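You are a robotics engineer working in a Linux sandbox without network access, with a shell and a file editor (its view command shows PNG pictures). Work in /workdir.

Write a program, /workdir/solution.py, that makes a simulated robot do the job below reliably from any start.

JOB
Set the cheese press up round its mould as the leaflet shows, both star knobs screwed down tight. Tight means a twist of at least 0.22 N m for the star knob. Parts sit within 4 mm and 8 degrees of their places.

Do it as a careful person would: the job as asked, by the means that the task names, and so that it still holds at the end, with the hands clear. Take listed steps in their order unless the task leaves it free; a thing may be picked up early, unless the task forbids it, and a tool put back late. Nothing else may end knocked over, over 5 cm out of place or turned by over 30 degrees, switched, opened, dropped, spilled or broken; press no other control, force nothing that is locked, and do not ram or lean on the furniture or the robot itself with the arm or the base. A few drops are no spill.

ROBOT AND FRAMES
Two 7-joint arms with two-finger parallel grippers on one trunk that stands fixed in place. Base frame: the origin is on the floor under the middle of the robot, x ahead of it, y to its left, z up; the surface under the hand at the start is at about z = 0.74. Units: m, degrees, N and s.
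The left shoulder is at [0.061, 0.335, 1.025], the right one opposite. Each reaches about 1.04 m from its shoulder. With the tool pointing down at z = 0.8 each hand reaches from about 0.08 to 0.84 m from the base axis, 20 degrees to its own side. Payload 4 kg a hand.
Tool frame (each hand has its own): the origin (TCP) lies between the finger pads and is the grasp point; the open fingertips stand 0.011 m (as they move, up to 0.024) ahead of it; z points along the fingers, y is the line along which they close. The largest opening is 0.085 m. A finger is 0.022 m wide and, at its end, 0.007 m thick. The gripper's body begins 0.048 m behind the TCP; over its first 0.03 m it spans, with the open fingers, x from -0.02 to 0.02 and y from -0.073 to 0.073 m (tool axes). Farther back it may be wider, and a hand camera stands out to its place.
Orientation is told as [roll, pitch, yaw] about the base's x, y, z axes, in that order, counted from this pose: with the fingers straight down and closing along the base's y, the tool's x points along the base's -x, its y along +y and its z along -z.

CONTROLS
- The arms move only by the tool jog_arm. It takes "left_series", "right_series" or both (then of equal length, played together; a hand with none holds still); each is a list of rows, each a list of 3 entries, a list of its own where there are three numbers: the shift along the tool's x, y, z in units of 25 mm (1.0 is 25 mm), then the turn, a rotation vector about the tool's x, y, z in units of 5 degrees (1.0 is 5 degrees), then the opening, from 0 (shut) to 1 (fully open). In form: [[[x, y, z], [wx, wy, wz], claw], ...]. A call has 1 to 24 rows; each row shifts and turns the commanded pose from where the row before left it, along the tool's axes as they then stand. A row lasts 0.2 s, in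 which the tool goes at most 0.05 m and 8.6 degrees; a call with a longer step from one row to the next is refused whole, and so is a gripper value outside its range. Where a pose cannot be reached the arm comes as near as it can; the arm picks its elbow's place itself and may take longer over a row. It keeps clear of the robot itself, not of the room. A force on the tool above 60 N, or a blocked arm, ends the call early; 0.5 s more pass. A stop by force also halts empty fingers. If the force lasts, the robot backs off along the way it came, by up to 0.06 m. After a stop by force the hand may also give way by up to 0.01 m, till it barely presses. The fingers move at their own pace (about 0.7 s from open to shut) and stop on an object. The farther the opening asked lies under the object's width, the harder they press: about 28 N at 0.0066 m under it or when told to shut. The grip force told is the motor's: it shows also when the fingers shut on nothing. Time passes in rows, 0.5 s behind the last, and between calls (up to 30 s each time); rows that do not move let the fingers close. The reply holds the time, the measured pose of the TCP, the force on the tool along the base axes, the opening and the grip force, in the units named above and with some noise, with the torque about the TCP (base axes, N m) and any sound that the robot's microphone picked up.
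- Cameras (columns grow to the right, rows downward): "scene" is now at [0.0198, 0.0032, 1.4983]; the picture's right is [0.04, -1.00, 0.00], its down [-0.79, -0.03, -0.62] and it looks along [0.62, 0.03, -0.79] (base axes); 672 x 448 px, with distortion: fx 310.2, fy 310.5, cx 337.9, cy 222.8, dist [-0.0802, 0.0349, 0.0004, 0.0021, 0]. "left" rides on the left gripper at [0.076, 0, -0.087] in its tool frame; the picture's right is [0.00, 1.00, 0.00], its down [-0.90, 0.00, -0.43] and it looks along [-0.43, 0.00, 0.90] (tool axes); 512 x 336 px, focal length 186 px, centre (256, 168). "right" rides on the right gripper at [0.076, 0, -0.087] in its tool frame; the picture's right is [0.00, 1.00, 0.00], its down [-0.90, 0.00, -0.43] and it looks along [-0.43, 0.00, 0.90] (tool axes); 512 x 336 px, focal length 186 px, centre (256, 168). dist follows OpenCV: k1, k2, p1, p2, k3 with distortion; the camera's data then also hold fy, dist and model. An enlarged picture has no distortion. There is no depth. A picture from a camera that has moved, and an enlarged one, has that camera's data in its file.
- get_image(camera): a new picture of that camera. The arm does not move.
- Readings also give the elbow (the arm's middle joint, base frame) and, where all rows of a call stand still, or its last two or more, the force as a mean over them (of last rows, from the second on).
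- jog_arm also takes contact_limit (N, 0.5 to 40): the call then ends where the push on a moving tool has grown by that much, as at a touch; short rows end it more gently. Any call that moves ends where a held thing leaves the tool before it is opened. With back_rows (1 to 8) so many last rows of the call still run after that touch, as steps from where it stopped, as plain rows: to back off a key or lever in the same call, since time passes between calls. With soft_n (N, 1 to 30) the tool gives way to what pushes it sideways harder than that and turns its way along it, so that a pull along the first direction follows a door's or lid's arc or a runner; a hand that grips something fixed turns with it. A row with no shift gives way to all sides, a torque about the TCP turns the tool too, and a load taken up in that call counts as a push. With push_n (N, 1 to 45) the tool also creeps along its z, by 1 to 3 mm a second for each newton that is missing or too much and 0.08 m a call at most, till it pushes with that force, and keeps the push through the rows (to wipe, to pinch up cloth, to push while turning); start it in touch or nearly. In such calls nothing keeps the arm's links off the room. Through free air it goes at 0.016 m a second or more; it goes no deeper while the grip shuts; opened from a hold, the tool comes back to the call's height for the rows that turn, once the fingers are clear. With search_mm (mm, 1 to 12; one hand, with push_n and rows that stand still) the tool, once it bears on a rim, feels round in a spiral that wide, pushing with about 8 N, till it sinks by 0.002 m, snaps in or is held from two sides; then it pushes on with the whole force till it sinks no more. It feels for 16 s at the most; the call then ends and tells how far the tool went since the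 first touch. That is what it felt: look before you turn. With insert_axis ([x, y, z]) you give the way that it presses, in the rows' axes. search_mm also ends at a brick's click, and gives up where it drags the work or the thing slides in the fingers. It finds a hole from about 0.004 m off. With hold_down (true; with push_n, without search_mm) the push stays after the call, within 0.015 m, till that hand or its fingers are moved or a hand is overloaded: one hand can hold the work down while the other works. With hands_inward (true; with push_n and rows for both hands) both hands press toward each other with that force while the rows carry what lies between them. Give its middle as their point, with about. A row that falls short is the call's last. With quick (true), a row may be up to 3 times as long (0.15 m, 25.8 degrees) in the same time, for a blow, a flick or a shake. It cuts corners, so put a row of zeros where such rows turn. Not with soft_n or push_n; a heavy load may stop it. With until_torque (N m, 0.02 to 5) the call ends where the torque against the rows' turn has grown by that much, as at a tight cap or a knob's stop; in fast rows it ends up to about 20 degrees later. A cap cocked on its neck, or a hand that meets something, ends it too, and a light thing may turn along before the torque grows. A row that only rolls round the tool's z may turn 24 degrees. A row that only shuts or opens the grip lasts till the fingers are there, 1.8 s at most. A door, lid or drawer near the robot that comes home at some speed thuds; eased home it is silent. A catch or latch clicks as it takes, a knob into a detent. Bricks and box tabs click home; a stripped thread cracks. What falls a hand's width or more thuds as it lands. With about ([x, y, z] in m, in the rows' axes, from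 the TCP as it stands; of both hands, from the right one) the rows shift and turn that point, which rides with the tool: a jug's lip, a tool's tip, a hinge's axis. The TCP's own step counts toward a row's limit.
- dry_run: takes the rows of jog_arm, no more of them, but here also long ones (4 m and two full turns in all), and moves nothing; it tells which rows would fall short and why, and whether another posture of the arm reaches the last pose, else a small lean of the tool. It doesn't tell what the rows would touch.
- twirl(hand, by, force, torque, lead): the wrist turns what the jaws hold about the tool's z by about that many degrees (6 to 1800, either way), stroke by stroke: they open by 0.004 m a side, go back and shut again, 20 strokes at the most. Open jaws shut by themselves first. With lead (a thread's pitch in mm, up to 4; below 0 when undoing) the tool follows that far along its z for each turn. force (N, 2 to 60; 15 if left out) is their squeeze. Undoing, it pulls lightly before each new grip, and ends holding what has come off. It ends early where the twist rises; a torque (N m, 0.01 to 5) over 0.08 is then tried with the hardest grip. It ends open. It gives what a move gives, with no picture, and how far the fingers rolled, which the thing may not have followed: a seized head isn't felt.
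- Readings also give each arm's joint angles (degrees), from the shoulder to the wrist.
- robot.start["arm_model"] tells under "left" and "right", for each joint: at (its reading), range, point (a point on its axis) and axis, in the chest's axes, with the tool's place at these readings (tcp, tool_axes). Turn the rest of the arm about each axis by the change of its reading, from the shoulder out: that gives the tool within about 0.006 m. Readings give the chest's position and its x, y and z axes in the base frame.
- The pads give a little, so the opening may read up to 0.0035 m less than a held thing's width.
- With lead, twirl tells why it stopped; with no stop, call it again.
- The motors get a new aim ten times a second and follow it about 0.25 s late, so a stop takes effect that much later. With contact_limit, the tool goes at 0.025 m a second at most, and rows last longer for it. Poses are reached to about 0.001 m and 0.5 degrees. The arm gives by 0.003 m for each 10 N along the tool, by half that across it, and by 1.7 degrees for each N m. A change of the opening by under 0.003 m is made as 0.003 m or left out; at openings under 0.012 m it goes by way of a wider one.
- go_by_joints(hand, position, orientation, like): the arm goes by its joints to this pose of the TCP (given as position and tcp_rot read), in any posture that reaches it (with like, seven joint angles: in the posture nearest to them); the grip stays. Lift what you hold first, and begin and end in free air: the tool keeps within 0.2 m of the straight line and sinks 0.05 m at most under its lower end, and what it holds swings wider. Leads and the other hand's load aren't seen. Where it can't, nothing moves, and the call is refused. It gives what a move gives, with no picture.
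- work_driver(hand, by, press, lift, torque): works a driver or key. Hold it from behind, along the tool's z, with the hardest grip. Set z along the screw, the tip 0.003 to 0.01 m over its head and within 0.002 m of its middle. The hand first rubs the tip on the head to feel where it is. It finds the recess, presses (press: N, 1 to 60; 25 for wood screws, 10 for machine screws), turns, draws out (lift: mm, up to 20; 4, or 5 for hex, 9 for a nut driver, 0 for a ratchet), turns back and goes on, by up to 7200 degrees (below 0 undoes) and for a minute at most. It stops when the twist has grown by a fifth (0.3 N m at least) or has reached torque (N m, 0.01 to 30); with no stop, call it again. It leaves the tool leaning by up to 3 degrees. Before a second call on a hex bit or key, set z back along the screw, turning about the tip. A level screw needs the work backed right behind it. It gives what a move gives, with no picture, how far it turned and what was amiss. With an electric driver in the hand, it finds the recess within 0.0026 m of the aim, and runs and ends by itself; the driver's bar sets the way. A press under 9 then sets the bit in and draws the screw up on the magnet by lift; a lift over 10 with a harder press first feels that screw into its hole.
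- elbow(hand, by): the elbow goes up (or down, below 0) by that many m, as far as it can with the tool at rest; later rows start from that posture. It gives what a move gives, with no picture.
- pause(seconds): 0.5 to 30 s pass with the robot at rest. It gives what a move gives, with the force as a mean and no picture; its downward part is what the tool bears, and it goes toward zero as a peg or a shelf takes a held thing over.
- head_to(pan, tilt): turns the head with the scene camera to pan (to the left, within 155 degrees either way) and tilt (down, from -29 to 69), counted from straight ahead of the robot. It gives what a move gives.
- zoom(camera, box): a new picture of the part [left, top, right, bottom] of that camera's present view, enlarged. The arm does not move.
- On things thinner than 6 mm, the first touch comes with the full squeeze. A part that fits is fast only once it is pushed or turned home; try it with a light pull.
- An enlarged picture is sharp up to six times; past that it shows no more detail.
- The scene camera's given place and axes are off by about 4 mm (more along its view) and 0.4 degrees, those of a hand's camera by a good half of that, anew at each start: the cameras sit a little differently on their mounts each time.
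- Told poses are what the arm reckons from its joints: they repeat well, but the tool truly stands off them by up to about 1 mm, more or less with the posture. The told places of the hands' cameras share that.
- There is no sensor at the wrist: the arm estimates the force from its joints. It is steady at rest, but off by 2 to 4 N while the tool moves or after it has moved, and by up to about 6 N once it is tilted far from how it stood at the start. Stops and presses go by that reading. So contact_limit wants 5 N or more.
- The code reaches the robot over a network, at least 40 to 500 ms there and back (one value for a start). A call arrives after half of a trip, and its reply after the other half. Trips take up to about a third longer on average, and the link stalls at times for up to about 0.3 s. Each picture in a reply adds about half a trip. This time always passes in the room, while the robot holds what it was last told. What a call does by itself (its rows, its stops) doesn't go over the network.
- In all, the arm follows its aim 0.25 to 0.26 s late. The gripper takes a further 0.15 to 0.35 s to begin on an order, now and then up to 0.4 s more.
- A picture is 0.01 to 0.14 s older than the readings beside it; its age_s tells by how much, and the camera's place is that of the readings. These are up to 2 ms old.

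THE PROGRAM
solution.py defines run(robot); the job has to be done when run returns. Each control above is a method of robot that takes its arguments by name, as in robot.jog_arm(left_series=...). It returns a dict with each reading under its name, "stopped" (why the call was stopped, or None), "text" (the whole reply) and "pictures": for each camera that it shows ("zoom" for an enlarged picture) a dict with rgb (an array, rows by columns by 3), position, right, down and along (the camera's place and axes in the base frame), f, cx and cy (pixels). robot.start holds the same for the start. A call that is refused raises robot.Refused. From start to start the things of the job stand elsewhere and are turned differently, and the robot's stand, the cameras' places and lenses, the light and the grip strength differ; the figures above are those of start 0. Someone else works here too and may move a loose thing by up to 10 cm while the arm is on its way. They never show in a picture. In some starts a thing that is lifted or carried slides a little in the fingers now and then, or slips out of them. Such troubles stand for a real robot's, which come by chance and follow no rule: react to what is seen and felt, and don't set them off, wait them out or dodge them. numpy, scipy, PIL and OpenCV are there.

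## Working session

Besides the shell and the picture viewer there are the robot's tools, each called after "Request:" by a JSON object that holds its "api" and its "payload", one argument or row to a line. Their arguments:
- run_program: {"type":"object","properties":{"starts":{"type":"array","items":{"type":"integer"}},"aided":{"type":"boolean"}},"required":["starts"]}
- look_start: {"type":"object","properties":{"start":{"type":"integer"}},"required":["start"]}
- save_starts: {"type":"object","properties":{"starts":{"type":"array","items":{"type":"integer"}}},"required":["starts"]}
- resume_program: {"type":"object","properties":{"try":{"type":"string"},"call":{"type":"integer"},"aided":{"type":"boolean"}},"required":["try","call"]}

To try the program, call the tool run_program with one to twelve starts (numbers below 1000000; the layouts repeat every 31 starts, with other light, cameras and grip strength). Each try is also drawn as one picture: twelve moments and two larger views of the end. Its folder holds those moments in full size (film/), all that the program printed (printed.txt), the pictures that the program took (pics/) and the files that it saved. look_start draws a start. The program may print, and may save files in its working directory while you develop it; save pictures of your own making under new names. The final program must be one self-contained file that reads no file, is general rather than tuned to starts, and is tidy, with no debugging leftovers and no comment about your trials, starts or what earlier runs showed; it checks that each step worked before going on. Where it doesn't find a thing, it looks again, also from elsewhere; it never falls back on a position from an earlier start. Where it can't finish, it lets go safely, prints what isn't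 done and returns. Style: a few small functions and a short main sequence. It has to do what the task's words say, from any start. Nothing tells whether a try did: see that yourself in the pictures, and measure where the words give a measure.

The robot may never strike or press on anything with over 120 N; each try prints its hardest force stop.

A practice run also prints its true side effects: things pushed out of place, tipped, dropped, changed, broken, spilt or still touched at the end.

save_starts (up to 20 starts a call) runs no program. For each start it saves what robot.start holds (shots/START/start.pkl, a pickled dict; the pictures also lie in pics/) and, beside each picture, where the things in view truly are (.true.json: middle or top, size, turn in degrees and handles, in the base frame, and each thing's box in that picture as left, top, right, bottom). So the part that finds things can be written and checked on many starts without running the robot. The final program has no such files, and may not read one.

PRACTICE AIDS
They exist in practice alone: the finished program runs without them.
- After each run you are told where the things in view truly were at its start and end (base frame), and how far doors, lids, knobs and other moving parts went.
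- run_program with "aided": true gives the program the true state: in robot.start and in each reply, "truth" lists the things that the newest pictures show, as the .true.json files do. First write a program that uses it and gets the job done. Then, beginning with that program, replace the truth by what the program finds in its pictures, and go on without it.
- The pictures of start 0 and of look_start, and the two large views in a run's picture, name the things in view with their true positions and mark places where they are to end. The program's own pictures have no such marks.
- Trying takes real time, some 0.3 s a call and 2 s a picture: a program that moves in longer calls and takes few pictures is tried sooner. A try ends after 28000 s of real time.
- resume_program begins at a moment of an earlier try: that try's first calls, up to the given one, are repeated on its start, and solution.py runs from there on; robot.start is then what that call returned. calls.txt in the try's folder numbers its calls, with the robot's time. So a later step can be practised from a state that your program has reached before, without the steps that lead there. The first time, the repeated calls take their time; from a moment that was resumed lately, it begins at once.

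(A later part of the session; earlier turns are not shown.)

```bash
cd /workdir/dev && cat h_job.py
```

```text
# ---------------------------------------------------------------- the bench

@dataclass
class Step:
    """The part goes at x along the host, z above the base's underside, through a mouth at that height."""
    part: Part
    host: Part
    x: float
    z: float
    mouth: float
    reached: bool = False

    def seat(self, base):
        x, y, _ = apply(self.host.pose, self.x * X)
        return frame((x, y, base.pose[2, 3] + self.z)) @ turn(heading(base.pose[:3, 0]) * Z)


class Bench:
    """The robot and all that it knows of the things on the table. Blanks are places where a part was sought in vain."""

    def __init__(self, robot):
        self.robot = robot
        self.arms = [Arm(robot, "left", 1), Arm(robot, "right", -1)]
        self.board, self.leaflet, self.base = make_board(), make_leaflet(), make_base()
        base, tray, mould, follower = self.base, make_tray(), make_mould(), make_follower()
        pale, self.top_bar, rods = make_bar("pale bar", 14, 4.37), make_bar("dark bar", 12, 5), (ROD_X, -ROD_X)
        self.steps = [Step(tray, base, 0, 20, 25),
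                      Step(mould, tray, 0, 24.8, 28.5),
                      Step(follower, mould, 0, 54.3, 74.8),
                      Step(make_pusher(), follower, 0, 62.5, 86.3),
                      Step(pale, base, 0, 96.5, ROD_TOP),
                      *(Step(make_cup(), base, x, 110.5, ROD_TOP) for x in rods),
                      *(Step(make_spring(), base, x, 114.5, ROD_TOP) for x in rods),
                      Step(make_pin(), pale, 0, 100.5, 110.5),
                      Step(self.top_bar, base, 0, 144.5, ROD_TOP),
                      *(Step(make_knob(), base, x, KNOB_SEAT + PITCH * TURNS, ROD_TOP) for x in rods)]
        self.things = [self.board, self.leaflet, base, *(step.part for step in self.steps)]
        self.seated, self.blanks, self.working, self.head_fix = [], [], None, np.eye(4)

    def others(self, *skipped):
        return [thing for thing in self.things if thing.pose is not None and thing not in skipped]

    def loose(self):
        return [step.part for step in self.steps if step.part not in self.seated]

    def use(self, arm):
        """Send the arm that worked last out of the way, unless it is this one."""
        if self.working not in (arm, None):
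            travel(self.working, parked(self.working), self.others(self.working.load))
        self.working = arm
        self.arms.sort(key=lambda other: other is not arm)

    def shift(self, things, change):
        for thing in things:
            thing.pose = change @ thing.pose

    def shift_base(self, pose):
        self.shift([self.base, *self.seated], pose @ inv(self.base.pose))

    def look(self, part, point=None, radius=None):
        """The working hand's close view of the part, or of a point in its axes."""
        point = part.middle if point is None else apply(part.pose, point)
        return self.working.look(point, radius or part.radius * .8 + 22).past(self.others(part, self.board), part)

    def look_at_base(self):
        return self.look(self.base, 30 * Z, 130)


def parked(arm):
    return hand_pose((300, 600 * arm.side, 1050), (0, 0, 0), -60 * arm.side)


def level(pose, z):
    return frame((*pose[:2, 3], z)) @ turn(heading(pose[:3, 0]) * Z)


def persist(bench, action, failure):
    """Call the action with the number of the attempt until it gets through."""
    bench.blanks = []
    for arm in bench.arms:
        arm.shunned = []
    for attempt in range(9):
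        try:
            return action(attempt)
        except (Trouble, ValueError) as trouble:
            print(f"Trying again: {trouble}.")
            note("TROUBLE", trouble)  #DEV
            bench.arms[0].shunned.append(bench.arms[0].pose)
    raise Trouble(failure)


# ---------------------------------------------------------------- looking

def overview(bench):
    """What the head sees, with both arms out of its way."""
    bench.use(None)
    view = mosaic(bench.robot, "scene", bench.robot.start["pictures"]["scene"], 1100, -.32)
    view.pose = bench.head_fix @ view.pose
    return view


def side_views(bench):
    """What the hands see from high over their ends of the board."""
    for arm, along in product(list(bench.arms), (330, 90)):
        bench.use(arm)
        over = apply(bench.board.pose, (along * arm.side, 40, 330))
        travel(arm, within_reach(arm, hand_pose(over, (0, 0, 0), 90 * arm.side)), bench.others())
        view = mosaic(bench.robot, arm.name, arm.lens, 550, -.66)
        view.pose = arm.pose @ arm.mount
        yield view


def best_sighting(bench, part, views, ground, known):
    """The part's likeliest pose in these views, or None."""
    def worth(sighting):
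        middle = apply(sighting[1], part.height / 2 * Z)
        return sighting[0] - sum(.3 for name, blank in bench.blanks if name == part.name and np.linalg.norm(middle - blank) < 20)

    found = [sighting for view in views for sighting in sightings(part, view, ground, known)]
    if found: note("  survey", part.name, [(round(float(worth(f)), 2), apply(f[1], part.height / 2 * Z).round().tolist(), round(float(angle(f[1][:3, 2], Z)))) for f in [max(found, key=worth)]])  #DEV
    return max(found, key=worth)[1] if found else None


def survey(bench, views, names, on_base_too=False):
    """Find the loose parts with these names; of two alike, the left one is used first."""
    plate, ground, known = make_plate(bench.base.pose), copy(bench.board), [bench.leaflet, *bench.seated]
    if on_base_too:
        ground.shape += plate.shape.placed(inv(ground.pose) @ plate.pose)
    else:
        known.append(plate)
    for name in names:
        parts = [part for part in bench.loose() if part.name == name]
        for part in parts:
            part.pose = best_sighting(bench, part, views, ground, known)
            known += [part] * (part.pose is not None)
        poses = sorted((part.pose for part in parts if part.pose is not None), key=lambda pose: -pose[1, 3])
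        for part, pose in zip_longest(parts, poses):
            part.pose = pose
    dev_shot("survey", views, [(thing.shape, thing.pose) for thing in bench.others()], 1)  #DEV


def go_round(bench, part, count):
    """Bring the nearer hand to one viewpoint after another round the part, and yield the number of each."""
    arm = min(bench.arms, key=lambda arm: np.linalg.norm(part.middle - arm.shoulder) - 60 * (arm is bench.working))
    bench.use(arm)
    number = 0
    for number, pose in enumerate(viewpoints(arm, part, bench.others(part), count, 75), 1):
        travel(arm, pose, bench.others())
        yield number
    if not number:
        raise Trouble(f"the {part.name} is out of reach")


def follow_base(bench, views, reaches=(8, 24)):
    """Find the base, and with it all that is on it, near where it was, or else farther off."""
    base, before = bench.base, bench.base.pose
    for reach in reaches:
        guesses = [base.pose @ turn(by * Z) for by in sorted(spaced(-.75 * reach, .75 * reach, 3), key=abs)]
        pose, _ = locate(base.shape, guesses, views, grid((reach, reach, 0), 1), stiff((5, 5, .02), (.01, .01, 1)), tries=4)
        bench.shift_base(level(pose, BOARD))
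        score = hits(base.shape, pose, views).mean()
        note("  base", score, difference(pose, before), reach)  #DEV
        if score > .4:
            break
    dev_shot("base", views, [(base.shape, pose)])  #DEV
    if score < .25:
        bench.shift_base(before)
        raise Trouble("the base is not where it was")


def measure_base(bench):
    follow_base(bench, [bench.look_at_base() for _ in go_round(bench, bench.base, 2)], (24, 8))


def sight_base(bench, view):
    pose = best_sighting(bench, bench.base, [view], bench.board, [bench.leaflet])
    if pose is None:
        raise Trouble("the base is not to be seen")
    return level(pose, BOARD)


def bedded(pose):
    """The pose set exactly flat on the table, the board or the board's rests, if it nearly is."""
    for z in (TABLE, BOARD, RESTS):
        if abs(pose[2, 3] - z) < 2.5 and angle(pose[:3, 2], Z) < 2.5:
            return level(pose, z)
    return pose


def inspect(bench, part):
    """Measure a part from close by, from two sides, or more if in doubt. A part on the press is measured with the base."""
    if part.pose is None:
        raise Trouble(f"the {part.name} is not to be seen")
    on_press = (np.abs(apply(inv(bench.base.pose), part.middle))[:2] < (100, 45)).all()
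    views, wide, score = [], [], 0
    for number in go_round(bench, part, 4):
        views.append(bench.look(part))
        wide += [bench.look_at_base()] if on_press else []
        if number > 1:
            pose, score = identify(part, views)
            if score < .2 or score > .4 and (number > 2 or angle(pose[:3, 2], Z) < 45):
                break
    if len(views) == 1:
        pose, score = identify(part, views)
    note("inspect", part.name, score, len(views), pose[:3, 3], angle(pose[:3, 2], Z), apply(pose, part.height / 2 * Z) - part.middle)  #DEV
    dev_shot("see " + part.name, views, [(part.shape, pose)])  #DEV
    if on_press:
        follow_base(bench, wide)
    if score < (.29 if evidence(part.shape, pose, views) > 30 else .33):
        bench.blanks.append((part.name, part.middle))
        part.pose = None
        raise Trouble(f"the {part.name} is not where it was expected")
    part.pose = bedded(pose)
    for other in bench.loose():
        if other in bench.others(part) and np.linalg.norm(other.middle - part.middle) < 14:
            other.pose = None


def unfold(arm, attempt):
    """Bring the arm into its working posture, and make sure of its camera."""
    calibrated = arm.calibrate()
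    arm.move(nudged(arm.aim, (0, 50 * arm.side * (attempt > 0), max(1080 - arm.aim[2, 3], 0))))
    arm.call("go_by_joints", hand=arm.name, position=[.3, .6 * arm.side, 1.05], orientation=[0, 0, 90 * arm.side],
             like=[-40, 35, -35, 95, 20, 60, 90])
    if not (calibrated or arm.calibrate()):
        raise Trouble(f"the {arm.name} camera does not show its fingers")


def find_all(bench, attempt):
    """Find the board and the base, set the head's view true by them, and find the parts."""
    bench.robot.head_to(pan=(0, 6, -6)[attempt % 3], tilt=50 - 4 * (attempt // 3))
    bench.head_fix = np.eye(4)
    view = overview(bench)
    seen, contrast = find_board(view)
    if contrast < .15:
        raise Trouble("the parts board is not to be seen")
    bench.board.pose = level(seen, TABLE)
    raw, view.pose = view.pose, bench.board.pose @ inv(seen) @ view.pose
    bench.leaflet.pose = find_leaflet(view, bench.board)
    bench.base.pose = sighted = sight_base(bench, view)
    measure_base(bench)
    bench.shift([view, bench.board, bench.leaflet], frame((bench.base.pose - sighted)[:3, 3]))
    bench.head_fix = view.pose @ inv(raw)
    note("board", contrast, bench.board.pose[:3, 3], heading(bench.board.pose[:3, 0]), bench.leaflet.pose[:3, 3], bench.base.pose[:3, 3])  #DEV
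    survey(bench, [view], TONES)


def find_again(bench, step, attempt):
    """After a trouble, find the base anew, and look for the part by turns on its seat and all over the table."""
    part, on_seat = step.part, attempt % 2 if step.reached else attempt == 2
    if (step.reached or on_seat) and part.pose is None:
        part.pose = step.seat(bench.base)
    try:
        measure_base(bench)
    except Trouble:
        bench.shift_base(sight_base(bench, overview(bench)))
        measure_base(bench)
    if not on_seat:
        survey(bench, [overview(bench)], TONES)
        if part.pose is None or bench.blanks and attempt % 4 in (0, 3):
            survey(bench, list(side_views(bench)), [part.name], on_base_too=True)


# ---------------------------------------------------------------- carrying

def take(bench, arm, part, tool):
    bench.use(arm)
    arm.width = opened(part)
    travel(arm, backed_off(tool, 35), bench.others())
    view = bench.look(part)
    pose, score = locate(part.shape, [part.pose], [view], grid((3, 3, 0), .7), stiff(1, .5))
    note("check", part.name, score, difference(pose, part.pose))  #DEV
    dev_shot("check " + part.name, [view], [(part.shape, pose)])  #DEV
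    if score < .22:
        part.pose = None
        raise Trouble(f"the {part.name} is no longer there")
    if not arm.move(tool, step=5, contact_limit=8):
        raise Trouble(f"the fingers met something beside the {part.name}")
    arm.grip(part.width - 8)
    note("grip", part.name, arm.opening, arm.force, difference(arm.pose, tool))  #DEV
    if not max(part.width - 4, 1.2) < arm.opening < part.width + 5:
        raise Trouble(f"the fingers missed the {part.name}")
    arm.load, arm.hold, arm.source = part, inv(tool) @ part.pose, tool
    rise_clear(arm, bench.others(part))


def measure_load(arm, doubt):
    """Find how the part sits between the fingers: as it was taken, slid along the upright and tipped, or anyhow.
    One view tells little of depth, so the freer fits have to suit it better, unless the others are in doubt."""
    def fit(tips, reach, spreads, axes):
        guesses = [held @ turn((x, y, 0)) for x, y in product(droops, tips)]
        return locate(shape, guesses, views, grid(reach, .6, axes), stiff(*spreads, axes), .8)[0]

    part, pinch = arm.load, frame((fingertip(arm.load.width) - 7) * Z)
    part.pose = arm.pose @ arm.hold
    spots = [(part.middle, part.radius + 9)]
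    if part.spin == 180:
        spots = [(apply(part.pose, (x, 0, 10)), 32) for x in (0, 80 * np.sign(arm.hold[0, 0]))]
    views = [arm.look(*spot) for spot in spots]
    held, shape = views[0].tool @ pinch, part.shape.placed(inv(pinch) @ arm.hold)
    sight, upright = ((held @ turn(by * Y))[:3, :3] for by in (-38, heading(-held[2, [2, 0]])))
    droops, play, tips = (0, -2, 2, 4) if part.name == "tray" else (0,), 2 * (part.name == "tray"), (0, -4, 4, -8, 8, -13, 13, -18, 18)
    poses = [fit((0,), (2, play, 0), ((1, play + .05, .03), (play + .2, 2 if part.spin == 180 else .3 + play / 3, .5)), sight),
             fit(tips, (0, play, 16), ((.04, play + .1, 1), (play + .7, 2, .7)), upright),
             fit(tips, (8, play, 12), ((1, play + .1, .5), (play + .7, 2, .7)), upright)]
    count = max(len(hits(shape, pose, views)) for pose in poses)
    worths = [evidence(shape, pose, views) / count + .24 for pose in poses]
    pose = poses[np.argmax(worths - np.array([0, .07, .25]) * (not doubt))]
    note("held", part.name, ["steady", "SLID", "ANY"][[p is pose for p in poses].index(True)], [(round(float(s), 2), difference(inv(held) @ p, np.eye(4)).round(1).tolist()) for p, s in zip(poses, worths)], arm.opening)  #DEV
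    dev_shot("held " + part.name, views, [(shape, pose)])  #DEV
    dev_hold(arm, pinch)  #DEV
    if hits(shape, pose, views).mean() < .27:
        raise Trouble(f"the {part.name} has shifted in the fingers")
    arm.hold = inv(views[0].tool) @ pose @ inv(pinch) @ arm.hold
    part.pose = views[0].tool @ arm.hold


def measure_seat(bench, step):
    """Find the place that the held part is to go to."""
    host, views = step.host, [bench.look_at_base()]
    if step.mouth == ROD_TOP:
        near = ROD_X * np.sign(apply(inv(host.pose) @ bench.working.pose, 76 * X)[0])
        views.append(bench.look(host, (step.x or near, 0, ROD_TOP - 10), 26))
    follow_base(bench, views)
    if host is not bench.base:
        views = [bench.look(host, min(host.height, 20) * Z, max(1.3 * step.part.radius, 36))]
        pose, score = locate(host.shape, [host.pose], views, grid((3, 3, 0), .6), stiff((2, 2, .02), .01))
        note("host", host.name, score, difference(pose, host.pose), apply(inv(bench.base.pose), pose[:3, 3]))  #DEV
        dev_shot("host " + host.name, views, [(host.shape, pose)])  #DEV
        host.pose = pose if score > .3 else host.pose
    return step.seat(bench.base)


def aimed(arm, tool, seat):
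    """The tool pose near this one that puts the load exactly on the seat."""
    held = tool @ arm.hold
    tool = turn(unit(np.cross(held[:3, 2], seat[:3, 2])) * angle(held[:3, 2], seat[:3, 2])) @ tool
    if arm.load.spin == 180:
        tool = turn(((heading(seat[:3, 0]) - heading((tool @ arm.hold)[:3, 0]) + 90) % 180 - 90) * Z) @ tool
    return nudged(tool, seat[:3, 3] - (tool @ arm.hold)[:3, 3])


def lower(arm, goal, mouth):
    """Lower the load through a mouth that lies so far above the goal; gives the height where it was stopped."""
    arm.move(raised(goal, mouth + 20), raised(goal, mouth + 4), step=12)
    note("above", difference(arm.pose, raised(goal, mouth + 4)))  #DEV
    heights = [mouth + 3]
    while heights[-1] > 0:
        heights.append(heights[-1] - (1 if heights[-1] > mouth - 6 else 1.3 if heights[-1] < 12 else 4))
    f0 = arm.force  #DEV
    arm.follow([raised(goal, height) for height in heights], contact_limit=6)
    note("lowered", difference(arm.pose, goal), f0, arm.force, arm.moment)  #DEV
    return arm.pose[2, 3] - goal[2, 3]


def feel_in(arm, goal):
    """Feel round for the opening that the load stands on; gives the height that is left."""
    arm.follow([arm.aim] * 2, push_n=6, search_mm=3, insert_axis=(-arm.pose[2, :3]).tolist())
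    note("felt", difference(arm.pose, goal), arm.force, arm.moment)  #DEV
    return arm.pose[2, 3] - goal[2, 3]


def hover(arm, step, tool):
    """The tool pose over the seat from which the camera sees the seat's mouth past the load."""
    above, side = raised(tool, step.mouth - step.z + 28), unit(tool[:3, 0] * (1, 1, 0))
    sight = (tool @ MOUNT - tool @ arm.hold)[:3, 3]
    aside = 35 * X if step.part.spin == 180 else side * np.clip(32 - 28 * sight @ side / sight[2], 15, 40)
    return nudged(above, -aside) if step.mouth > 70 else above


def put(bench, arm, step, tool):
    part, mouth = step.part, step.mouth - step.z
    for attempt in range(3):
        travel(arm, hover(arm, step, tool), bench.others(part))
        step.reached = True
        measure_load(arm, attempt == 2)
        goal = aimed(arm, tool, measure_seat(bench, step))
        height = lower(arm, goal, mouth)
        if height > 3 and (attempt or height < mouth - 12):
            height = feel_in(arm, goal)
        if -9 < height < 3:
            return let_go(arm)
        rise_clear(arm, bench.others(part))
    raise Trouble(f"the {part.name} does not go in")


def draw_off(arm):
    clear = backed_off(arm.aim, 25)
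    arm.follow(arm.route([arm.aim, clear], 6) + arm.route([clear, raised(clear, 25)], 13) + [raised(clear, 25)] * 2)


def let_go(arm):
    part, arm.load = arm.load, None
    part.pose = arm.pose @ arm.hold
    arm.grip(opened(part))
    draw_off(arm)


def lay_down(bench, arm, tool):
    """Set the load down at that tool pose, or where it touches before."""
    rise_clear(arm, bench.others(arm.load))
    travel(arm, raised(tool, 35), bench.others(arm.load))
    if arm.move(raised(tool, 8), step=4, contact_limit=6):
        arm.move(tool, step=1.3, contact_limit=6)
    note("laid", difference(arm.pose, tool), arm.force)  #DEV
    let_go(arm)


def free_hand(bench):
    """Put back whatever the working hand holds, and draw it clear."""
    arm = bench.working
    if arm and arm.load:
        lay_down(bench, arm, arm.source)
    elif arm:
        arm.grip(max(arm.opening, arm.width) + 8)
        rise_clear(arm, bench.others())


def drag(bench, arm, part, tool, shift):
    """Press shut fingers on the part and draw it along."""
    bench.use(arm)
    arm.width = 0
    travel(arm, raised(tool, 30), bench.others())
    arm.move(raised(tool, 1), step=5, contact_limit=8)
    arm.follow([arm.aim] * 6 + arm.route([arm.aim, nudged(arm.aim, shift)], 2.5), push_n=12)
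    note("dragged", difference(arm.pose, tool), arm.force)  #DEV
    part.pose = nudged(part.pose, .7 * shift)
    draw_off(arm)


def make_handier(bench, part):
    """Turn the part over, or draw it out of a tight place, so that it can be taken better."""
    others = bench.others(part)
    places = resting_places(bench.arms, part, bench.board, others)
    if plan := 90 in part.tilts and plan_carry(bench.arms, part, side_pinches(part), places, 45, others):
        arm, part.pose, taking, putting = plan
        take(bench, arm, part, taking)
        lay_down(bench, arm, putting)
    elif plan := plan_drag(bench.arms, part, others):
        drag(bench, plan[0], part, *plan[1:])
    else:
        raise Trouble(f"no way was found to take the {part.name}")
    inspect(bench, part)


def carry(bench, step):
    part = step.part
    for _ in range(4):
        seats = [(0, step.seat(bench.base))]
        if plan := plan_carry(bench.arms, part, part.grips, seats, step.mouth - step.z + 30, bench.others(part)):
            arm, part.pose, taking, putting = plan
            take(bench, arm, part, taking)
            return put(bench, arm, step, putting)
        make_handier(bench, part)
    raise Trouble(f"no way was found to carry the {part.name}")


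def in_place(bench, step):
    """Whether the part is seen on its seat. What is on the rods may sit high or low while the pale bar is tipped."""
    inspect(bench, step.part)
    pose = step.part.pose = max(step.part.twins(), key=lambda pose: pose[2, 2])
    offset = pose[:3, 3] - step.seat(bench.base)[:3, 3]
    if np.linalg.norm(offset) < 40: note("placed", step.part.name, offset, angle(pose[:3, 2], Z))  #DEV
    aside, above = (6, 9.5) if step.x else (3.8, 3.8)
    return np.linalg.norm(offset[:2]) < aside and -15 < offset[2] < above and angle(pose[:3, 2], Z) < 8


def assemble(bench, step):
    """Bring the part to its place, and see that it sits there."""
    def action(attempt):
        if attempt:
            free_hand(bench)
            find_again(bench, step, attempt)
        if not in_place(bench, step):
            carry(bench, step)
            if not in_place(bench, step):
                raise Trouble(f"the {part.name} does not sit right")

    part = step.part
    persist(bench, action, f"the {part.name} could not be put in its place")
    part.pose = level(part.pose, BOARD + step.z)
    bench.seated.append(part)


# ---------------------------------------------------------------- screwing down

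def screwed(pose, pivot, by):
    return raised(swung(pose, pivot, by), -PITCH * by / 360)


class Screwing:
    """A hand at a knob, which it turns stroke by stroke. The angle is the hand's, within the arc open to it.
    The step's height follows the knob down its rod."""

    def __init__(self, bench, step):
        self.bench, self.step, self.knob, self.angle = bench, step, step.part, 0
        self.arm, first, self.arc = plan_strokes(bench.arms, self.knob, step.z - KNOB_SEAT, bench.others(self.knob))
        self.first = nudged(first, -self.knob.pose[:3, 3])
        bench.use(self.arm)
        self.arm.width = opened(self.knob)
        travel(self.arm, backed_off(self.pose(0), 30), bench.others())
        self.look(0)
        if not self.arm.move(backed_off(self.pose(0), 25), self.pose(0), step=5, contact_limit=8):
            raise Trouble("the fingers met something beside the knob")

    def pose(self, angle):
        return nudged(turn(-angle * Z) @ self.first, self.knob.pose[:3, 3])

    def follow_knob(self, turned):
        """Find the knob, and shift the press with it; gives the knob's pose."""
        knob, views = self.knob, [self.bench.look(self.knob, radius=32)]
        guesses = [screwed(knob.pose, knob.middle, turned + by) for by in range(-30, 30, 10)]
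        pose, score = locate(knob.shape, guesses, views, grid((8, 8, 1), .8), stiff((4, 4, 1), (.05, .05, 10)), tries=3)
        dev_shot("knob", views, [(knob.shape, pose)])  #DEV
        self.scores = [score, difference(pose, knob.pose)[:3]]  #DEV
        if score < .3:
            raise Trouble("the knob is not where it was")
        self.bench.shift_base(nudged(self.bench.base.pose, difference(pose, knob.pose)[:3] * (1, 1, 0)))
        return pose

    def follow_press(self):
        """Find by how much the press has swung round the knob, clockwise."""
        bench, base, pivot = self.bench, self.bench.base, self.knob.middle
        shape = base.shape + bench.top_bar.shape.placed(inv(base.pose) @ bench.top_bar.pose)
        views, guesses = [bench.look_at_base()], [swung(base.pose, pivot, by) for by in sorted(range(-8, 20), key=abs)]
        pose, score = locate(shape, guesses, views, np.zeros((1, 3)), stiff((.7, .7, .02), (.01, .01, 1)), tries=3)
        dev_shot("press", views, [(shape, pose)])  #DEV
        self.scores.append(score)  #DEV
        if score < .2:
            raise Trouble("the press is not where it was")
        dragged = -difference(pose, base.pose)[5]
        bench.shift_base(swung(base.pose, pivot, dragged))
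        return dragged

    def look(self, turned):
        """After the hand has turned so far, give the angles by which the press, and the knob on it, have gone along."""
        knob, pose = self.knob, self.follow_knob(turned)
        dragged = self.follow_press()
        went = turned - dragged + (30 - turned + dragged - difference(pose, knob.pose)[5]) % 60 - 30
        seen = pose[2, 3] - BOARD
        self.step.z = np.clip(self.step.z - PITCH * went / 360, seen - 2.5, seen + 1.8)
        knob.pose = level(pose, BOARD + self.step.z)
        note("  knob", *self.scores, "drag", dragged, "went", went, "z", self.step.z)  #DEV
        return dragged, went

    def stroke(self, by, step):
        """Grip, turn and let go; gives how far the hand, the base and the knob went, and whether the twist ended it."""
        arm, knob = self.arm, self.knob
        start = self.angle if self.angle + by <= self.arc else 0
        arm.raise_elbow()
        if not arm.follow([self.pose(a) for a in spaced(self.angle, start, 8)] + [self.pose(start)]):
            raise Trouble("the hand could not turn back")
        arm.grip(0)
        if not -4 < arm.opening - knob.width < 4:
            raise Trouble("the fingers missed the knob")
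        by, gripped = min(by, self.arc), self.pose(start)
        stopped = not arm.follow([screwed(gripped, knob.middle, a) for a in spaced(0, by, step)[1:]], until_torque=.55)
        turned = by / 2 - difference(arm.pose, swung(gripped, knob.middle, by / 2))[5]
        note("turned", turned, stopped, difference(arm.pose, screwed(gripped, knob.middle, turned))[:3], arm.force, arm.moment[2], arm.opening)  #DEV
        self.angle = start + turned
        arm.grip(opened(knob))
        return turned, *self.look(turned), stopped

    def run_down(self):
        """Turn the knob briskly until it is just over the bar, or resists."""
        for _ in range(90):
            left = (self.step.z - KNOB_SEAT) / PITCH * 360 - 15
            if left < 20:
                return
            turned, dragged, went, stopped = self.stroke(left, 8)
            if abs(turned - went) > 22 or dragged > 4 or stopped and went < 6:
                return
        raise Trouble("the knob does not run down")

    def tighten(self):
        """Turn on in short strokes until the knob stands fast while the fingers slip on it, the twist stops
        the hand, or the whole press turns along; gives how far the knob went."""
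        total = resisted = went = 0
        while resisted < 40:
            turned, dragged, went, stopped = self.stroke(14 if went > 4 else 8, 2)
            total += went
            resisted = 40 if dragged > 4 else 0 if went > 4 else resisted + (20 if stopped else max(turned, 1))
            if total > 1200:
                raise Trouble("the knob does not tighten")
        if self.step.z > KNOB_SEAT + 2:
            raise Trouble("the knob sticks above the bar")
        return total


def screw_down(bench, attempt):
    """Run the first knob down to the bar, so that the bar stays level, and tighten both by turns until neither gives."""
    first, second = bench.steps[-2:]
    if attempt:
        free_hand(bench)
        for step in (first, second):
            bench.seated = [part for part in bench.seated if part is not step.part]
            assemble(bench, step)
    hand = Screwing(bench, first)
    hand.run_down()
    draw_off(hand.arm)
    for visit, step in enumerate([second, first] * 3):
        hand = Screwing(bench, step)
        hand.run_down()
        went = hand.tighten()
        draw_off(hand.arm)
        note("TIGHT", visit, went)  #DEV
        if visit and went < 10:
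            return
    raise Trouble("the knobs do not stay tight")


# ---------------------------------------------------------------- the job

def withdraw(bench, attempt):
    free_hand(bench)
    bench.use(None)


def set_up_press(bench):
    for arm in bench.arms:
        persist(bench, partial(unfold, arm), f"the {arm.name} arm could not be made ready")
    persist(bench, partial(find_all, bench), "the press was not found")
    save_state(bench, "ready")  #DEV
    for step in bench.steps:
        assemble(bench, step)
        save_state(bench, step.part.name)  #DEV
    persist(bench, partial(screw_down, bench), "the knobs could not be tightened")


def run(robot):
    robot = Counted(robot)  #DEV
    bench = Bench(robot)
    try:
        set_up_press(bench)
        print("The press is set up and both knobs are tight.")
        note("DONE")  #DEV
    except Trouble as trouble:
        missing = ", ".join(part.name for part in bench.loose()) or "none"
        print(f"Not done: {trouble}. The knobs are not tight. Parts not in place: {missing}.")
        note("FAILED", trouble)  #DEV
    with suppress(Trouble):
        persist(bench, partial(withdraw, bench), "the hands are not clear")
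    print("real", time.time() - DEV["t0"], "cpu", time.process_time())  #DEV
```

```bash
cd /workdir/dev && cat f_plan.py g_find.py
```

```text
# ---------------------------------------------------------------- planning

def gaps(shape, pose, parts):
    """The room between the shape at that pose and each of the parts near it."""
    found = [99]
    for part in parts:
        into = inv(part.pose) @ pose
        if shape.distance(apply(inv(pose), part.middle)) < part.radius + 20:
            found.append(min(part.shape.distance(apply(into, shape.edges[::2, :3])).min(),
                             shape.distance(apply(inv(into), part.shape.edges[::2, :3])).min()))
    return np.array(found)


def crowding(width, pose, parts):
    room = gaps(gripper(width), pose, parts)
    return np.inf if room.min() < .6 else (np.maximum(1 - room / 10, 0) ** 2).sum() * 2


def backed_off(pose, distance):
    """The tool drawn back upward in the plane of its pads."""
    return nudged(pose, distance * unit(Z - pose[:3, 1] * pose[2, 1]))


def opened(part):
    return min(part.width + 13, OPEN)


def cheapest(options, extra, bound=np.inf):
    """The (cost, choice) with the lowest cost once the costly extra(choice) is added."""
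    best = bound, None
    for cost, choice in sorted(options, key=lambda option: option[0]):
        if cost >= best[0]:
            break
        best = min(best, (cost + extra(choice), choice), key=lambda option: option[0])
    return best


def best_spin(arm, part, pose, grip, rise, others, bound):
    """The cheapest tool pose for this grip on the part at that pose, with room to rise."""
    def extra(tool):
        cost = max(crowding(width, tool, others) for width in (part.width, opened(part)))
        return cost if cost == np.inf else cost + max(crowding(opened(part), backed_off(tool, height), others)
                                                      for height in np.arange(20, rise, 20))

    tools = [pose @ turn(by * Z) @ grip @ frame(-fingertip(part.width) * Z) for by in range(0, 360, part.spin) if bound > 0]
    return cheapest([(arm.strain(tool) + arm.strain(raised(tool, rise)), tool) for tool in tools], extra, bound)


def plan_carry(arms, part, grips, seats, rise, others):
    """The arm, the part's pose and the tool poses that bring it to one of the (cost, seat)s; None if there is no way."""
    best = np.inf, None
    for (cost, grip), arm, pose in product(sorted(grips, key=lambda g: g[0]), arms, part.twins()):
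        cost += max(-arm.side * pose[1, 3], 0) / 100 + .5 * (arm is not arms[0])
        taking, take = best_spin(arm, part, pose, grip, 45, others, best[0] - cost)
        for extra, seat in seats if take is not None else ():
            putting, put = best_spin(arm, part, seat, grip, rise, others, best[0] - cost - taking - extra)
            if put is not None:
                best = cost + taking + putting + extra, (arm, pose, take, put)
    note("plan", part.name, best[0], best[1] and (best[1][0].name, angle(best[1][2][:3, 2], -Z), angle(best[1][3][:3, 2], -Z), best[1][0].twist(best[1][2]), best[1][0].twist(best[1][3])))  #DEV
    return best[1]


def resting_places(arms, part, board, others):
    """The (cost, pose)s in which the part may be set down on the board: upright, or lying so that it is easy to take."""
    spots = apply(board.pose, grid((340, 100, 0), 20) + 10 * Z)
    spots = spots[board.distance(spots + 100 * Z) > 99.9]
    room = np.min([other.distance(spots + 10 * Z) for other in others if other is not board], axis=0)
    places = []
    for arm in arms:
        spot = spots[(np.minimum(room, 90) - np.linalg.norm(spots - (560, 250 * arm.side, BOARD), axis=1) / 8).argmax()]
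        if part.name != "pin":
            places.append((0, frame(spot)))
        for way in range(0, 360, 30):
            middle = frame(spot + part.width / 2 * Z) @ turn(way * Z)
            tools = [middle @ turn(45 * Y) @ turn(180 * X) @ turn(flip * Z) @ frame(-45 * Z) for flip in (0, 180)]
            awkward = min(arm.strain(tool) + 3 * crowding(opened(part), tool, others) for tool in tools)
            places.append((8 + awkward, middle @ turn(90 * Y) @ frame(-part.height / 2 * Z)))
    return sorted((place for place in places if place[0] < np.inf), key=lambda place: place[0])


def plan_drag(arms, part, others):
    """The arm, the pose of its shut fingers on top of the part, and the shift that gives the part more room."""
    def cramped(shift):
        if min(gaps(part.shape, nudged(part.pose, share * shift + 2.5 * Z), others).min() for share in (.5, 1)) < 0:
            return np.inf
        return (np.maximum(1 - gaps(part.shape, nudged(part.pose, shift + 20 * Z), others) / 60, 0) ** 2).sum()

    shift = min((apply(turn(way * Z), 22 * X) for way in range(0, 360, 30)), key=cramped)
    top = frame((*part.middle[:2], apply(part.pose, part.shape.edges[:, :3])[:, 2].max()))
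    tools = [(cost, top @ turn(by * Z) @ grip @ frame(-fingertip(0) * Z)) for cost, grip in pinches(1) for by in range(0, 360, 30)]
    options = [(cost + arm.strain(tool) + arm.strain(nudged(tool, shift)), (arm, tool, shift))
               for arm, (cost, tool) in product(arms, tools)]
    if cramped(shift) < np.inf:
        return cheapest(options, lambda choice: sum(crowding(0, nudged(choice[1], by), others) for by in (0, shift)))[1]


def swung(tool, pivot, by):
    """The tool turned clockwise about the upright through the pivot."""
    return frame(pivot) @ turn(-by * Z) @ frame(-pivot) @ tool


def plan_strokes(arms, knob, sink, others):
    """The arm, the tool pose that starts each stroke on a knob that will sink so far, and the stroke's angle."""
    pivot, options = knob.pose[:3, 3], []
    for (cost, grip), arm in product(knob.grips, arms):
        first = knob.pose @ grip @ frame(-fingertip(knob.width) * Z)
        tools = [swung(first, pivot, by) for by in range(0, 630, 15)]
        strains = [arm.strain(tool) for tool in tools]
        cost += .5 * (arm is not arms[0])
        options += [(cost + 40 / count + max(strains[i:i + count + 1]), (arm, tools[i:i + count + 1]))
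                    for i, count in product(range(24), (2, 6, 10, 14, 18))]

    def extra(choice):
        return max(crowding(opened(knob), raised(tool, -sink), others) for tool in choice[1][::2])

    cost, choice = cheapest(options, extra)
    if choice is None:
        raise Trouble("no way was found to turn the knob")
    arm, tools = choice
    note("strokes", cost, arm.name, angle(tools[0][:3, 2], -Z), arm.twist(tools[0]), 15 * (len(tools) - 1))  #DEV
    return arm, tools[0], 15 * (len(tools) - 1)


def within_reach(arm, pose):
    wrist = apply(pose, -WRIST * Z) - arm.shoulder
    return nudged(pose, -unit(wrist) * max(np.linalg.norm(wrist) - 723, 0))


def bulk(arm):
    shape = gripper(round(max(arm.width, arm.opening)))
    return shape + arm.load.shape.placed(arm.hold) if arm.load else shape


def rise_clear(arm, others):
    """Draw the hand and its load up out of whatever is round them."""
    height = next((h for h in range(0, 200, 10) if gaps(bulk(arm), raised(arm.aim, h), others).min() > 12), 200)
    if height:
        arm.move(within_reach(arm, raised(arm.aim, height)), step=10)


def travel(arm, goal, others):
    """Go to the goal over the lowest level that is clear of everything, and of any loose part that was moved."""
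    shape, ends = bulk(arm), (arm.aim, goal)
    wanted = min(20, *(gaps(shape, end, others).min() - 2 for end in ends))
    lowest = min(end[2, 3] for end in ends)
    if np.linalg.norm((goal - arm.aim)[:2, 3]) > 80:
        lowest = max(lowest, *(BOARD + 72 + end[2, 3] - apply(end, shape.edges[:, :3])[:, 2].min() for end in ends))
    best = -np.inf, None
    for level in np.arange(lowest, 1150, 25):
        corners = [arm.aim, *(raised(end, max(level - end[2, 3], 0)) for end in ends), goal]
        poses = [within_reach(arm, pose) for pose in arm.route(corners, 25)] + [goal]
        room = min(gaps(shape, pose, others).min() for pose in poses)
        best = max(best, (room, poses), key=lambda option: option[0])
        if room >= wanted:
            break
    if best[0] < wanted: note("    TIGHT travel", best[0], wanted)  #DEV
    arm.raise_elbow()
    if not arm.follow(best[1] + [goal] * 2):
        raise Trouble(f"the {arm.name} arm was stopped on its way")
    arm.raise_elbow()
    if np.linalg.norm(difference(arm.pose, goal)) > 1.6:
        note("    resync", difference(arm.pose, goal))  #DEV
        arm.aim = arm.pose
        arm.move(goal, goal)


def viewpoints(arm, part, others, count, apart):
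    """Tool poses whose camera sees the part aslant, twisted so far apart from each other."""
    middle, twists, hand = part.middle, [], bulk(arm) + fingers(0)
    outward = unit((middle - arm.shoulder) * (1, 1, 0))
    poses = [hand_pose(middle, lean * np.cross(outward, Z), twist) @ frame(-(part.radius * .7 + back) * Z)
             for lean, twist, back in product((0, 15, 30, 45), range(0, 360, 20), (55, 85, 130))]

    def sight(pose):
        return (pose @ MOUNT)[:3, 3] - middle

    def hindrance(pose):
        ray = middle + np.linspace(.15, 1, 30)[:, None] * sight(pose)
        if gaps(hand, pose, [part, *others]).min() < 18:
            return np.inf
        return sum(5 for other in others if other.distance(ray).min() < 8)

    for _ in range(count):
        options = [(arm.strain(pose) + abs(arm.twist(pose) - arm.twist(arm.pose)) / 200 + np.linalg.norm(sight(pose)) / 40
                    + angle(pose[:3, 2], -Z) / 50, pose) for pose in poses
                   if 19 < angle(sight(pose), Z) < 55 and all(abs(arm.twist(pose) - twist) > apart for twist in twists)]
        pose = cheapest(options, hindrance)[1]
        if pose is not None:
            twists.append(arm.twist(pose))
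            yield pose


# ---------------------------------------------------------------- finding things

def mosaic(robot, camera, lens, f, top):
    """One large view put together from enlarged pieces of the camera's picture, from that slope downward."""
    pieces = [zoom(robot, camera, lens, np.array([x, top + y, 1]), .2) for x, y in product((-.55, 0, .55), (.19, .54))]
    size, centre = (int(1.64 * f), int(.73 * f)), np.array([.82, -top]) * f
    total = np.full((*size[::-1], 4), 1e-6, np.float32)
    for piece in pieces:
        weight = np.outer(*(np.bartlett(n) for n in piece["rgb"].shape[:2]))[..., None]
        scale = f / piece["f"]
        shift = centre - .5 - scale * (np.array([piece["cx"], piece["cy"]]) - .5)
        total += cv2.warpAffine(np.dstack([piece["rgb"] * weight, weight]), np.c_[scale * np.eye(2), shift], size)
    picture = dict(pieces[0], rgb=(total[..., :3] / total[..., 3:]).astype(np.uint8), f=f, cx=centre[0], cy=centre[1])
    return View(picture, camera_pose(picture), faint=.45)


def grey_on_wood(view, guesses, shifts, rim):
    """The shifted guess whose rim, a function of a margin, best parts grey inside from wood outside."""
    red, _, blue = np.moveaxis(np.log(view.rgb.astype(np.float32) + 8), 2, 0)
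    warmth = cv2.GaussianBlur(red - blue, (0, 0), 4)
    values = np.array([[sample(warmth, view.project(apply(pose, rim(margin)), shifts)).mean(1) for pose in guesses]
                       for margin in (7, -7)])
    i, j = np.unravel_index((values[0] - values[1]).argmax(), values.shape[1:])
    return nudged(guesses[i], shifts[j]), values[0, i, j] - values[1, i, j]


def polyline(*corners):
    return np.vstack([np.linspace(a, b, 16) for a, b in zip(corners, corners[1:])])


def find_board(view):
    """The board's pose as this view has it, and how clearly it shows."""
    def rim(margin):
        corners = (1, 1), (1, -1), (-1, -1), (-1, 1), (1, 1)
        return polyline(*(((390 + margin) * x, (150 + margin) * y, 10) for x, y in corners))

    guesses = [frame((610, 0, TABLE)) @ turn(yaw * Z) for yaw in range(80, 101)]
    pose, contrast = grey_on_wood(view, guesses, grid((180, 240, 0), 4), rim)
    return refine(make_board().shape, pose, [view], stiff(3, .3), (5, 4, 3, 2, 2, 1.5)), contrast


def find_leaflet(view, board):
    def rim(margin):
        return polyline(*(((210 + margin) * x, 0, z) for x, z in ((1, 90), (1, -margin), (-1, -margin), (-1, 90))))

    guesses = [board.pose @ frame((0, -190, 0)) @ turn(yaw * Z) @ turn(20 * X) for yaw in range(-10, 11, 2)]
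    return grey_on_wood(view, guesses, grid((60, 180, 0), 4), rim)[0]


def tones(view, board):
    """Each pixel's redness, blueness, brightness and busyness against the board's grey."""
    logs = np.log(view.rgb.astype(np.float32) + 8)
    greys = sample(logs, view.project(apply(board.pose, grid((370, 130, 0), 10) + 10 * Z))[:, None])[:, 0]
    r, g, b = np.moveaxis(logs - np.median(greys[greys.min(1) > 2.5], axis=0), 2, 0)
    return np.dstack([r - g, b - g, g, np.abs(g - cv2.GaussianBlur(g, (0, 0), 2))])


def attitudes(part, pose, tilts):
    """The part turned about its middle by each of the tilts, toward every side that it can lean to."""
    upright, bar = frame(apply(pose, part.height / 2 * Z)) @ turn(heading(pose[:3, 0]) * Z), part.spin == 180
    spins = sorted(range(-12, 13, 2), key=abs) if bar else {"knob": (0, 20, 40), "spring": (0, 120, 240)}.get(part.name, (0,))
    poses = []
    for tilt, spin in product(tilts, spins):
        for way in range(0, 360, 360 if tilt % 180 == 0 else 180 if bar else 60 if tilt < 20 else 30):
            leaning = turn(way * Z) @ turn(tilt * X) @ turn(-way * Z)
            poses.append(upright @ (turn(spin * Z) @ leaning if bar else leaning @ turn(spin * Z)) @ frame(-part.height / 2 * Z))
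    return poses


def set_down(part, pose, view, board):
    """The pose moved along the line of sight until the part is down on the table, the board or what stands on it."""
    points = apply(pose, part.shape.edges[:, :3])
    under = np.full(len(points), TABLE)
    for z in (BOARD, RESTS, PLATE) if part.spin == 180 else (BOARD, PLATE):
        under[board.distance(points * (1, 1, 0) + (z - 1) * Z) < 0] = z
    sight = apply(pose, part.height / 2 * Z) - view.pose[:3, 3]
    return nudged(pose, sight * (under - points[:, 2]).max() / sight[2])


def likely_places(part, view, board, known, step):
    """The places on the table whose colour may be the part's and that no known part takes up, with their likeness."""
    places = apply(board.pose, grid((550, 242, 0), step) + (0, -42, 10 + min(part.height / 2, 20)))
    spots = view.project(places)[:, None]
    spread = min(part.width or 28, 28) / 4 * view.scale(view.on_level(view.centre, BOARD))
    free = np.ones(view.rgb.shape[:2], np.uint8)
    for other in known:
        corners = view.project(apply(other.pose, other.shape.edges[:, :3])).clip(-9999, 9999)
        hull = cv2.convexHull(corners.astype(np.int32))
        cv2.polylines(cv2.fillConvexPoly(free, hull, 0), [hull], True, 0, int(2 * spread) + 1)
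    likeness = sample(free, spots)[:, 0].astype(float)
    if part.name in TONES:
        seen = sample(cv2.GaussianBlur(tones(view, board), (0, 0), spread), spots)[:, 0]
        likeness *= np.exp(-(((seen - TONES[part.name]) / (.2, .25, .65, .13)) ** 2).sum(1))
    return places[likeness > .12], likeness[likeness > .12]


def sightings(part, view, board, known):
    """The (score, pose) of each likeness of the part in this view."""
    step, bar = max(2, part.radius / 20), part.spin == 180
    places, likeness = likely_places(part, view, board, known, step)
    if len(places) == 0:
        return
    anchor = frame(view.on_level(view.centre, BOARD), board.pose[:3, :3])
    shifts = (places - anchor[:3, 3]) * (1, 1, 0)
    guesses = [anchor @ turn(yaw * Z) for yaw in (range(-90, 90, 5) if bar else (0, 20, 40))]
    guesses += [set_down(part, pose, view, board) for pose in attitudes(part, anchor, {90} & {*part.tilts})]
    values = matches(part.shape, guesses, [view], shifts, step * .8)
    for i in peaks(values.max(0) + .12 * likeness, shifts, min(part.radius, 30), 4):
        guess = nudged(guesses[values[:, i].argmax()], shifts[i])
        near = grid((75, 18, 0) if bar else (10, 12, 0), 1.5, turn(heading(guess[:3, 0]) * Z)[:3, :3])
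        for tilt in (tilt for tilt in part.tilts if tilt <= 90):
            poses = [set_down(part, pose, view, board) for pose in attitudes(part, guess, [tilt])]
            pose, score = locate(part.shape, poses, [view], near, stiff((9, 9, 2), 3), 1.5, 2)
            yield score - min(tilt, 45) / 600 + .4 * likeness[i] + values[:, i].max(), pose


def identify(part, views):
    """The part's pose, whichever way up it rests, and the share of its edges that the close views show."""
    def worth(fit):
        return evidence(part.shape, fit[0], views) - len(hits(part.shape, fit[0], views)) * angle(fit[0][:3, 2], Z) / 4500

    pose = max((locate(part.shape, attitudes(part, part.pose, [tilt]), views, grid((15, 12, 9), 1.5), stiff(10, 8), 1.5, 3)
                for tilt in part.tilts), key=worth)[0]
    spins = {"knob": range(0, 60, 12), "spring": range(0, 360, 30)}.get(part.name, [0])
    ends = [pose, part.upended(pose)] if 90 in part.tilts and part.name != "spring" else [pose]
    fits = [locate(part.shape, [end @ turn(spin * Z) for spin in spins], views, grid((2, 2, 8), .7, end[:3, :3]),
                   stiff(10, (10, 10, 5)), .8) for end in ends]
    note("  ends", [(round(float(angle(f[0][:3, 2], Z))), round(float(f[1]), 2), round(float(worth(f)))) for f in fits])  #DEV
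    return max(fits, key=worth)
```

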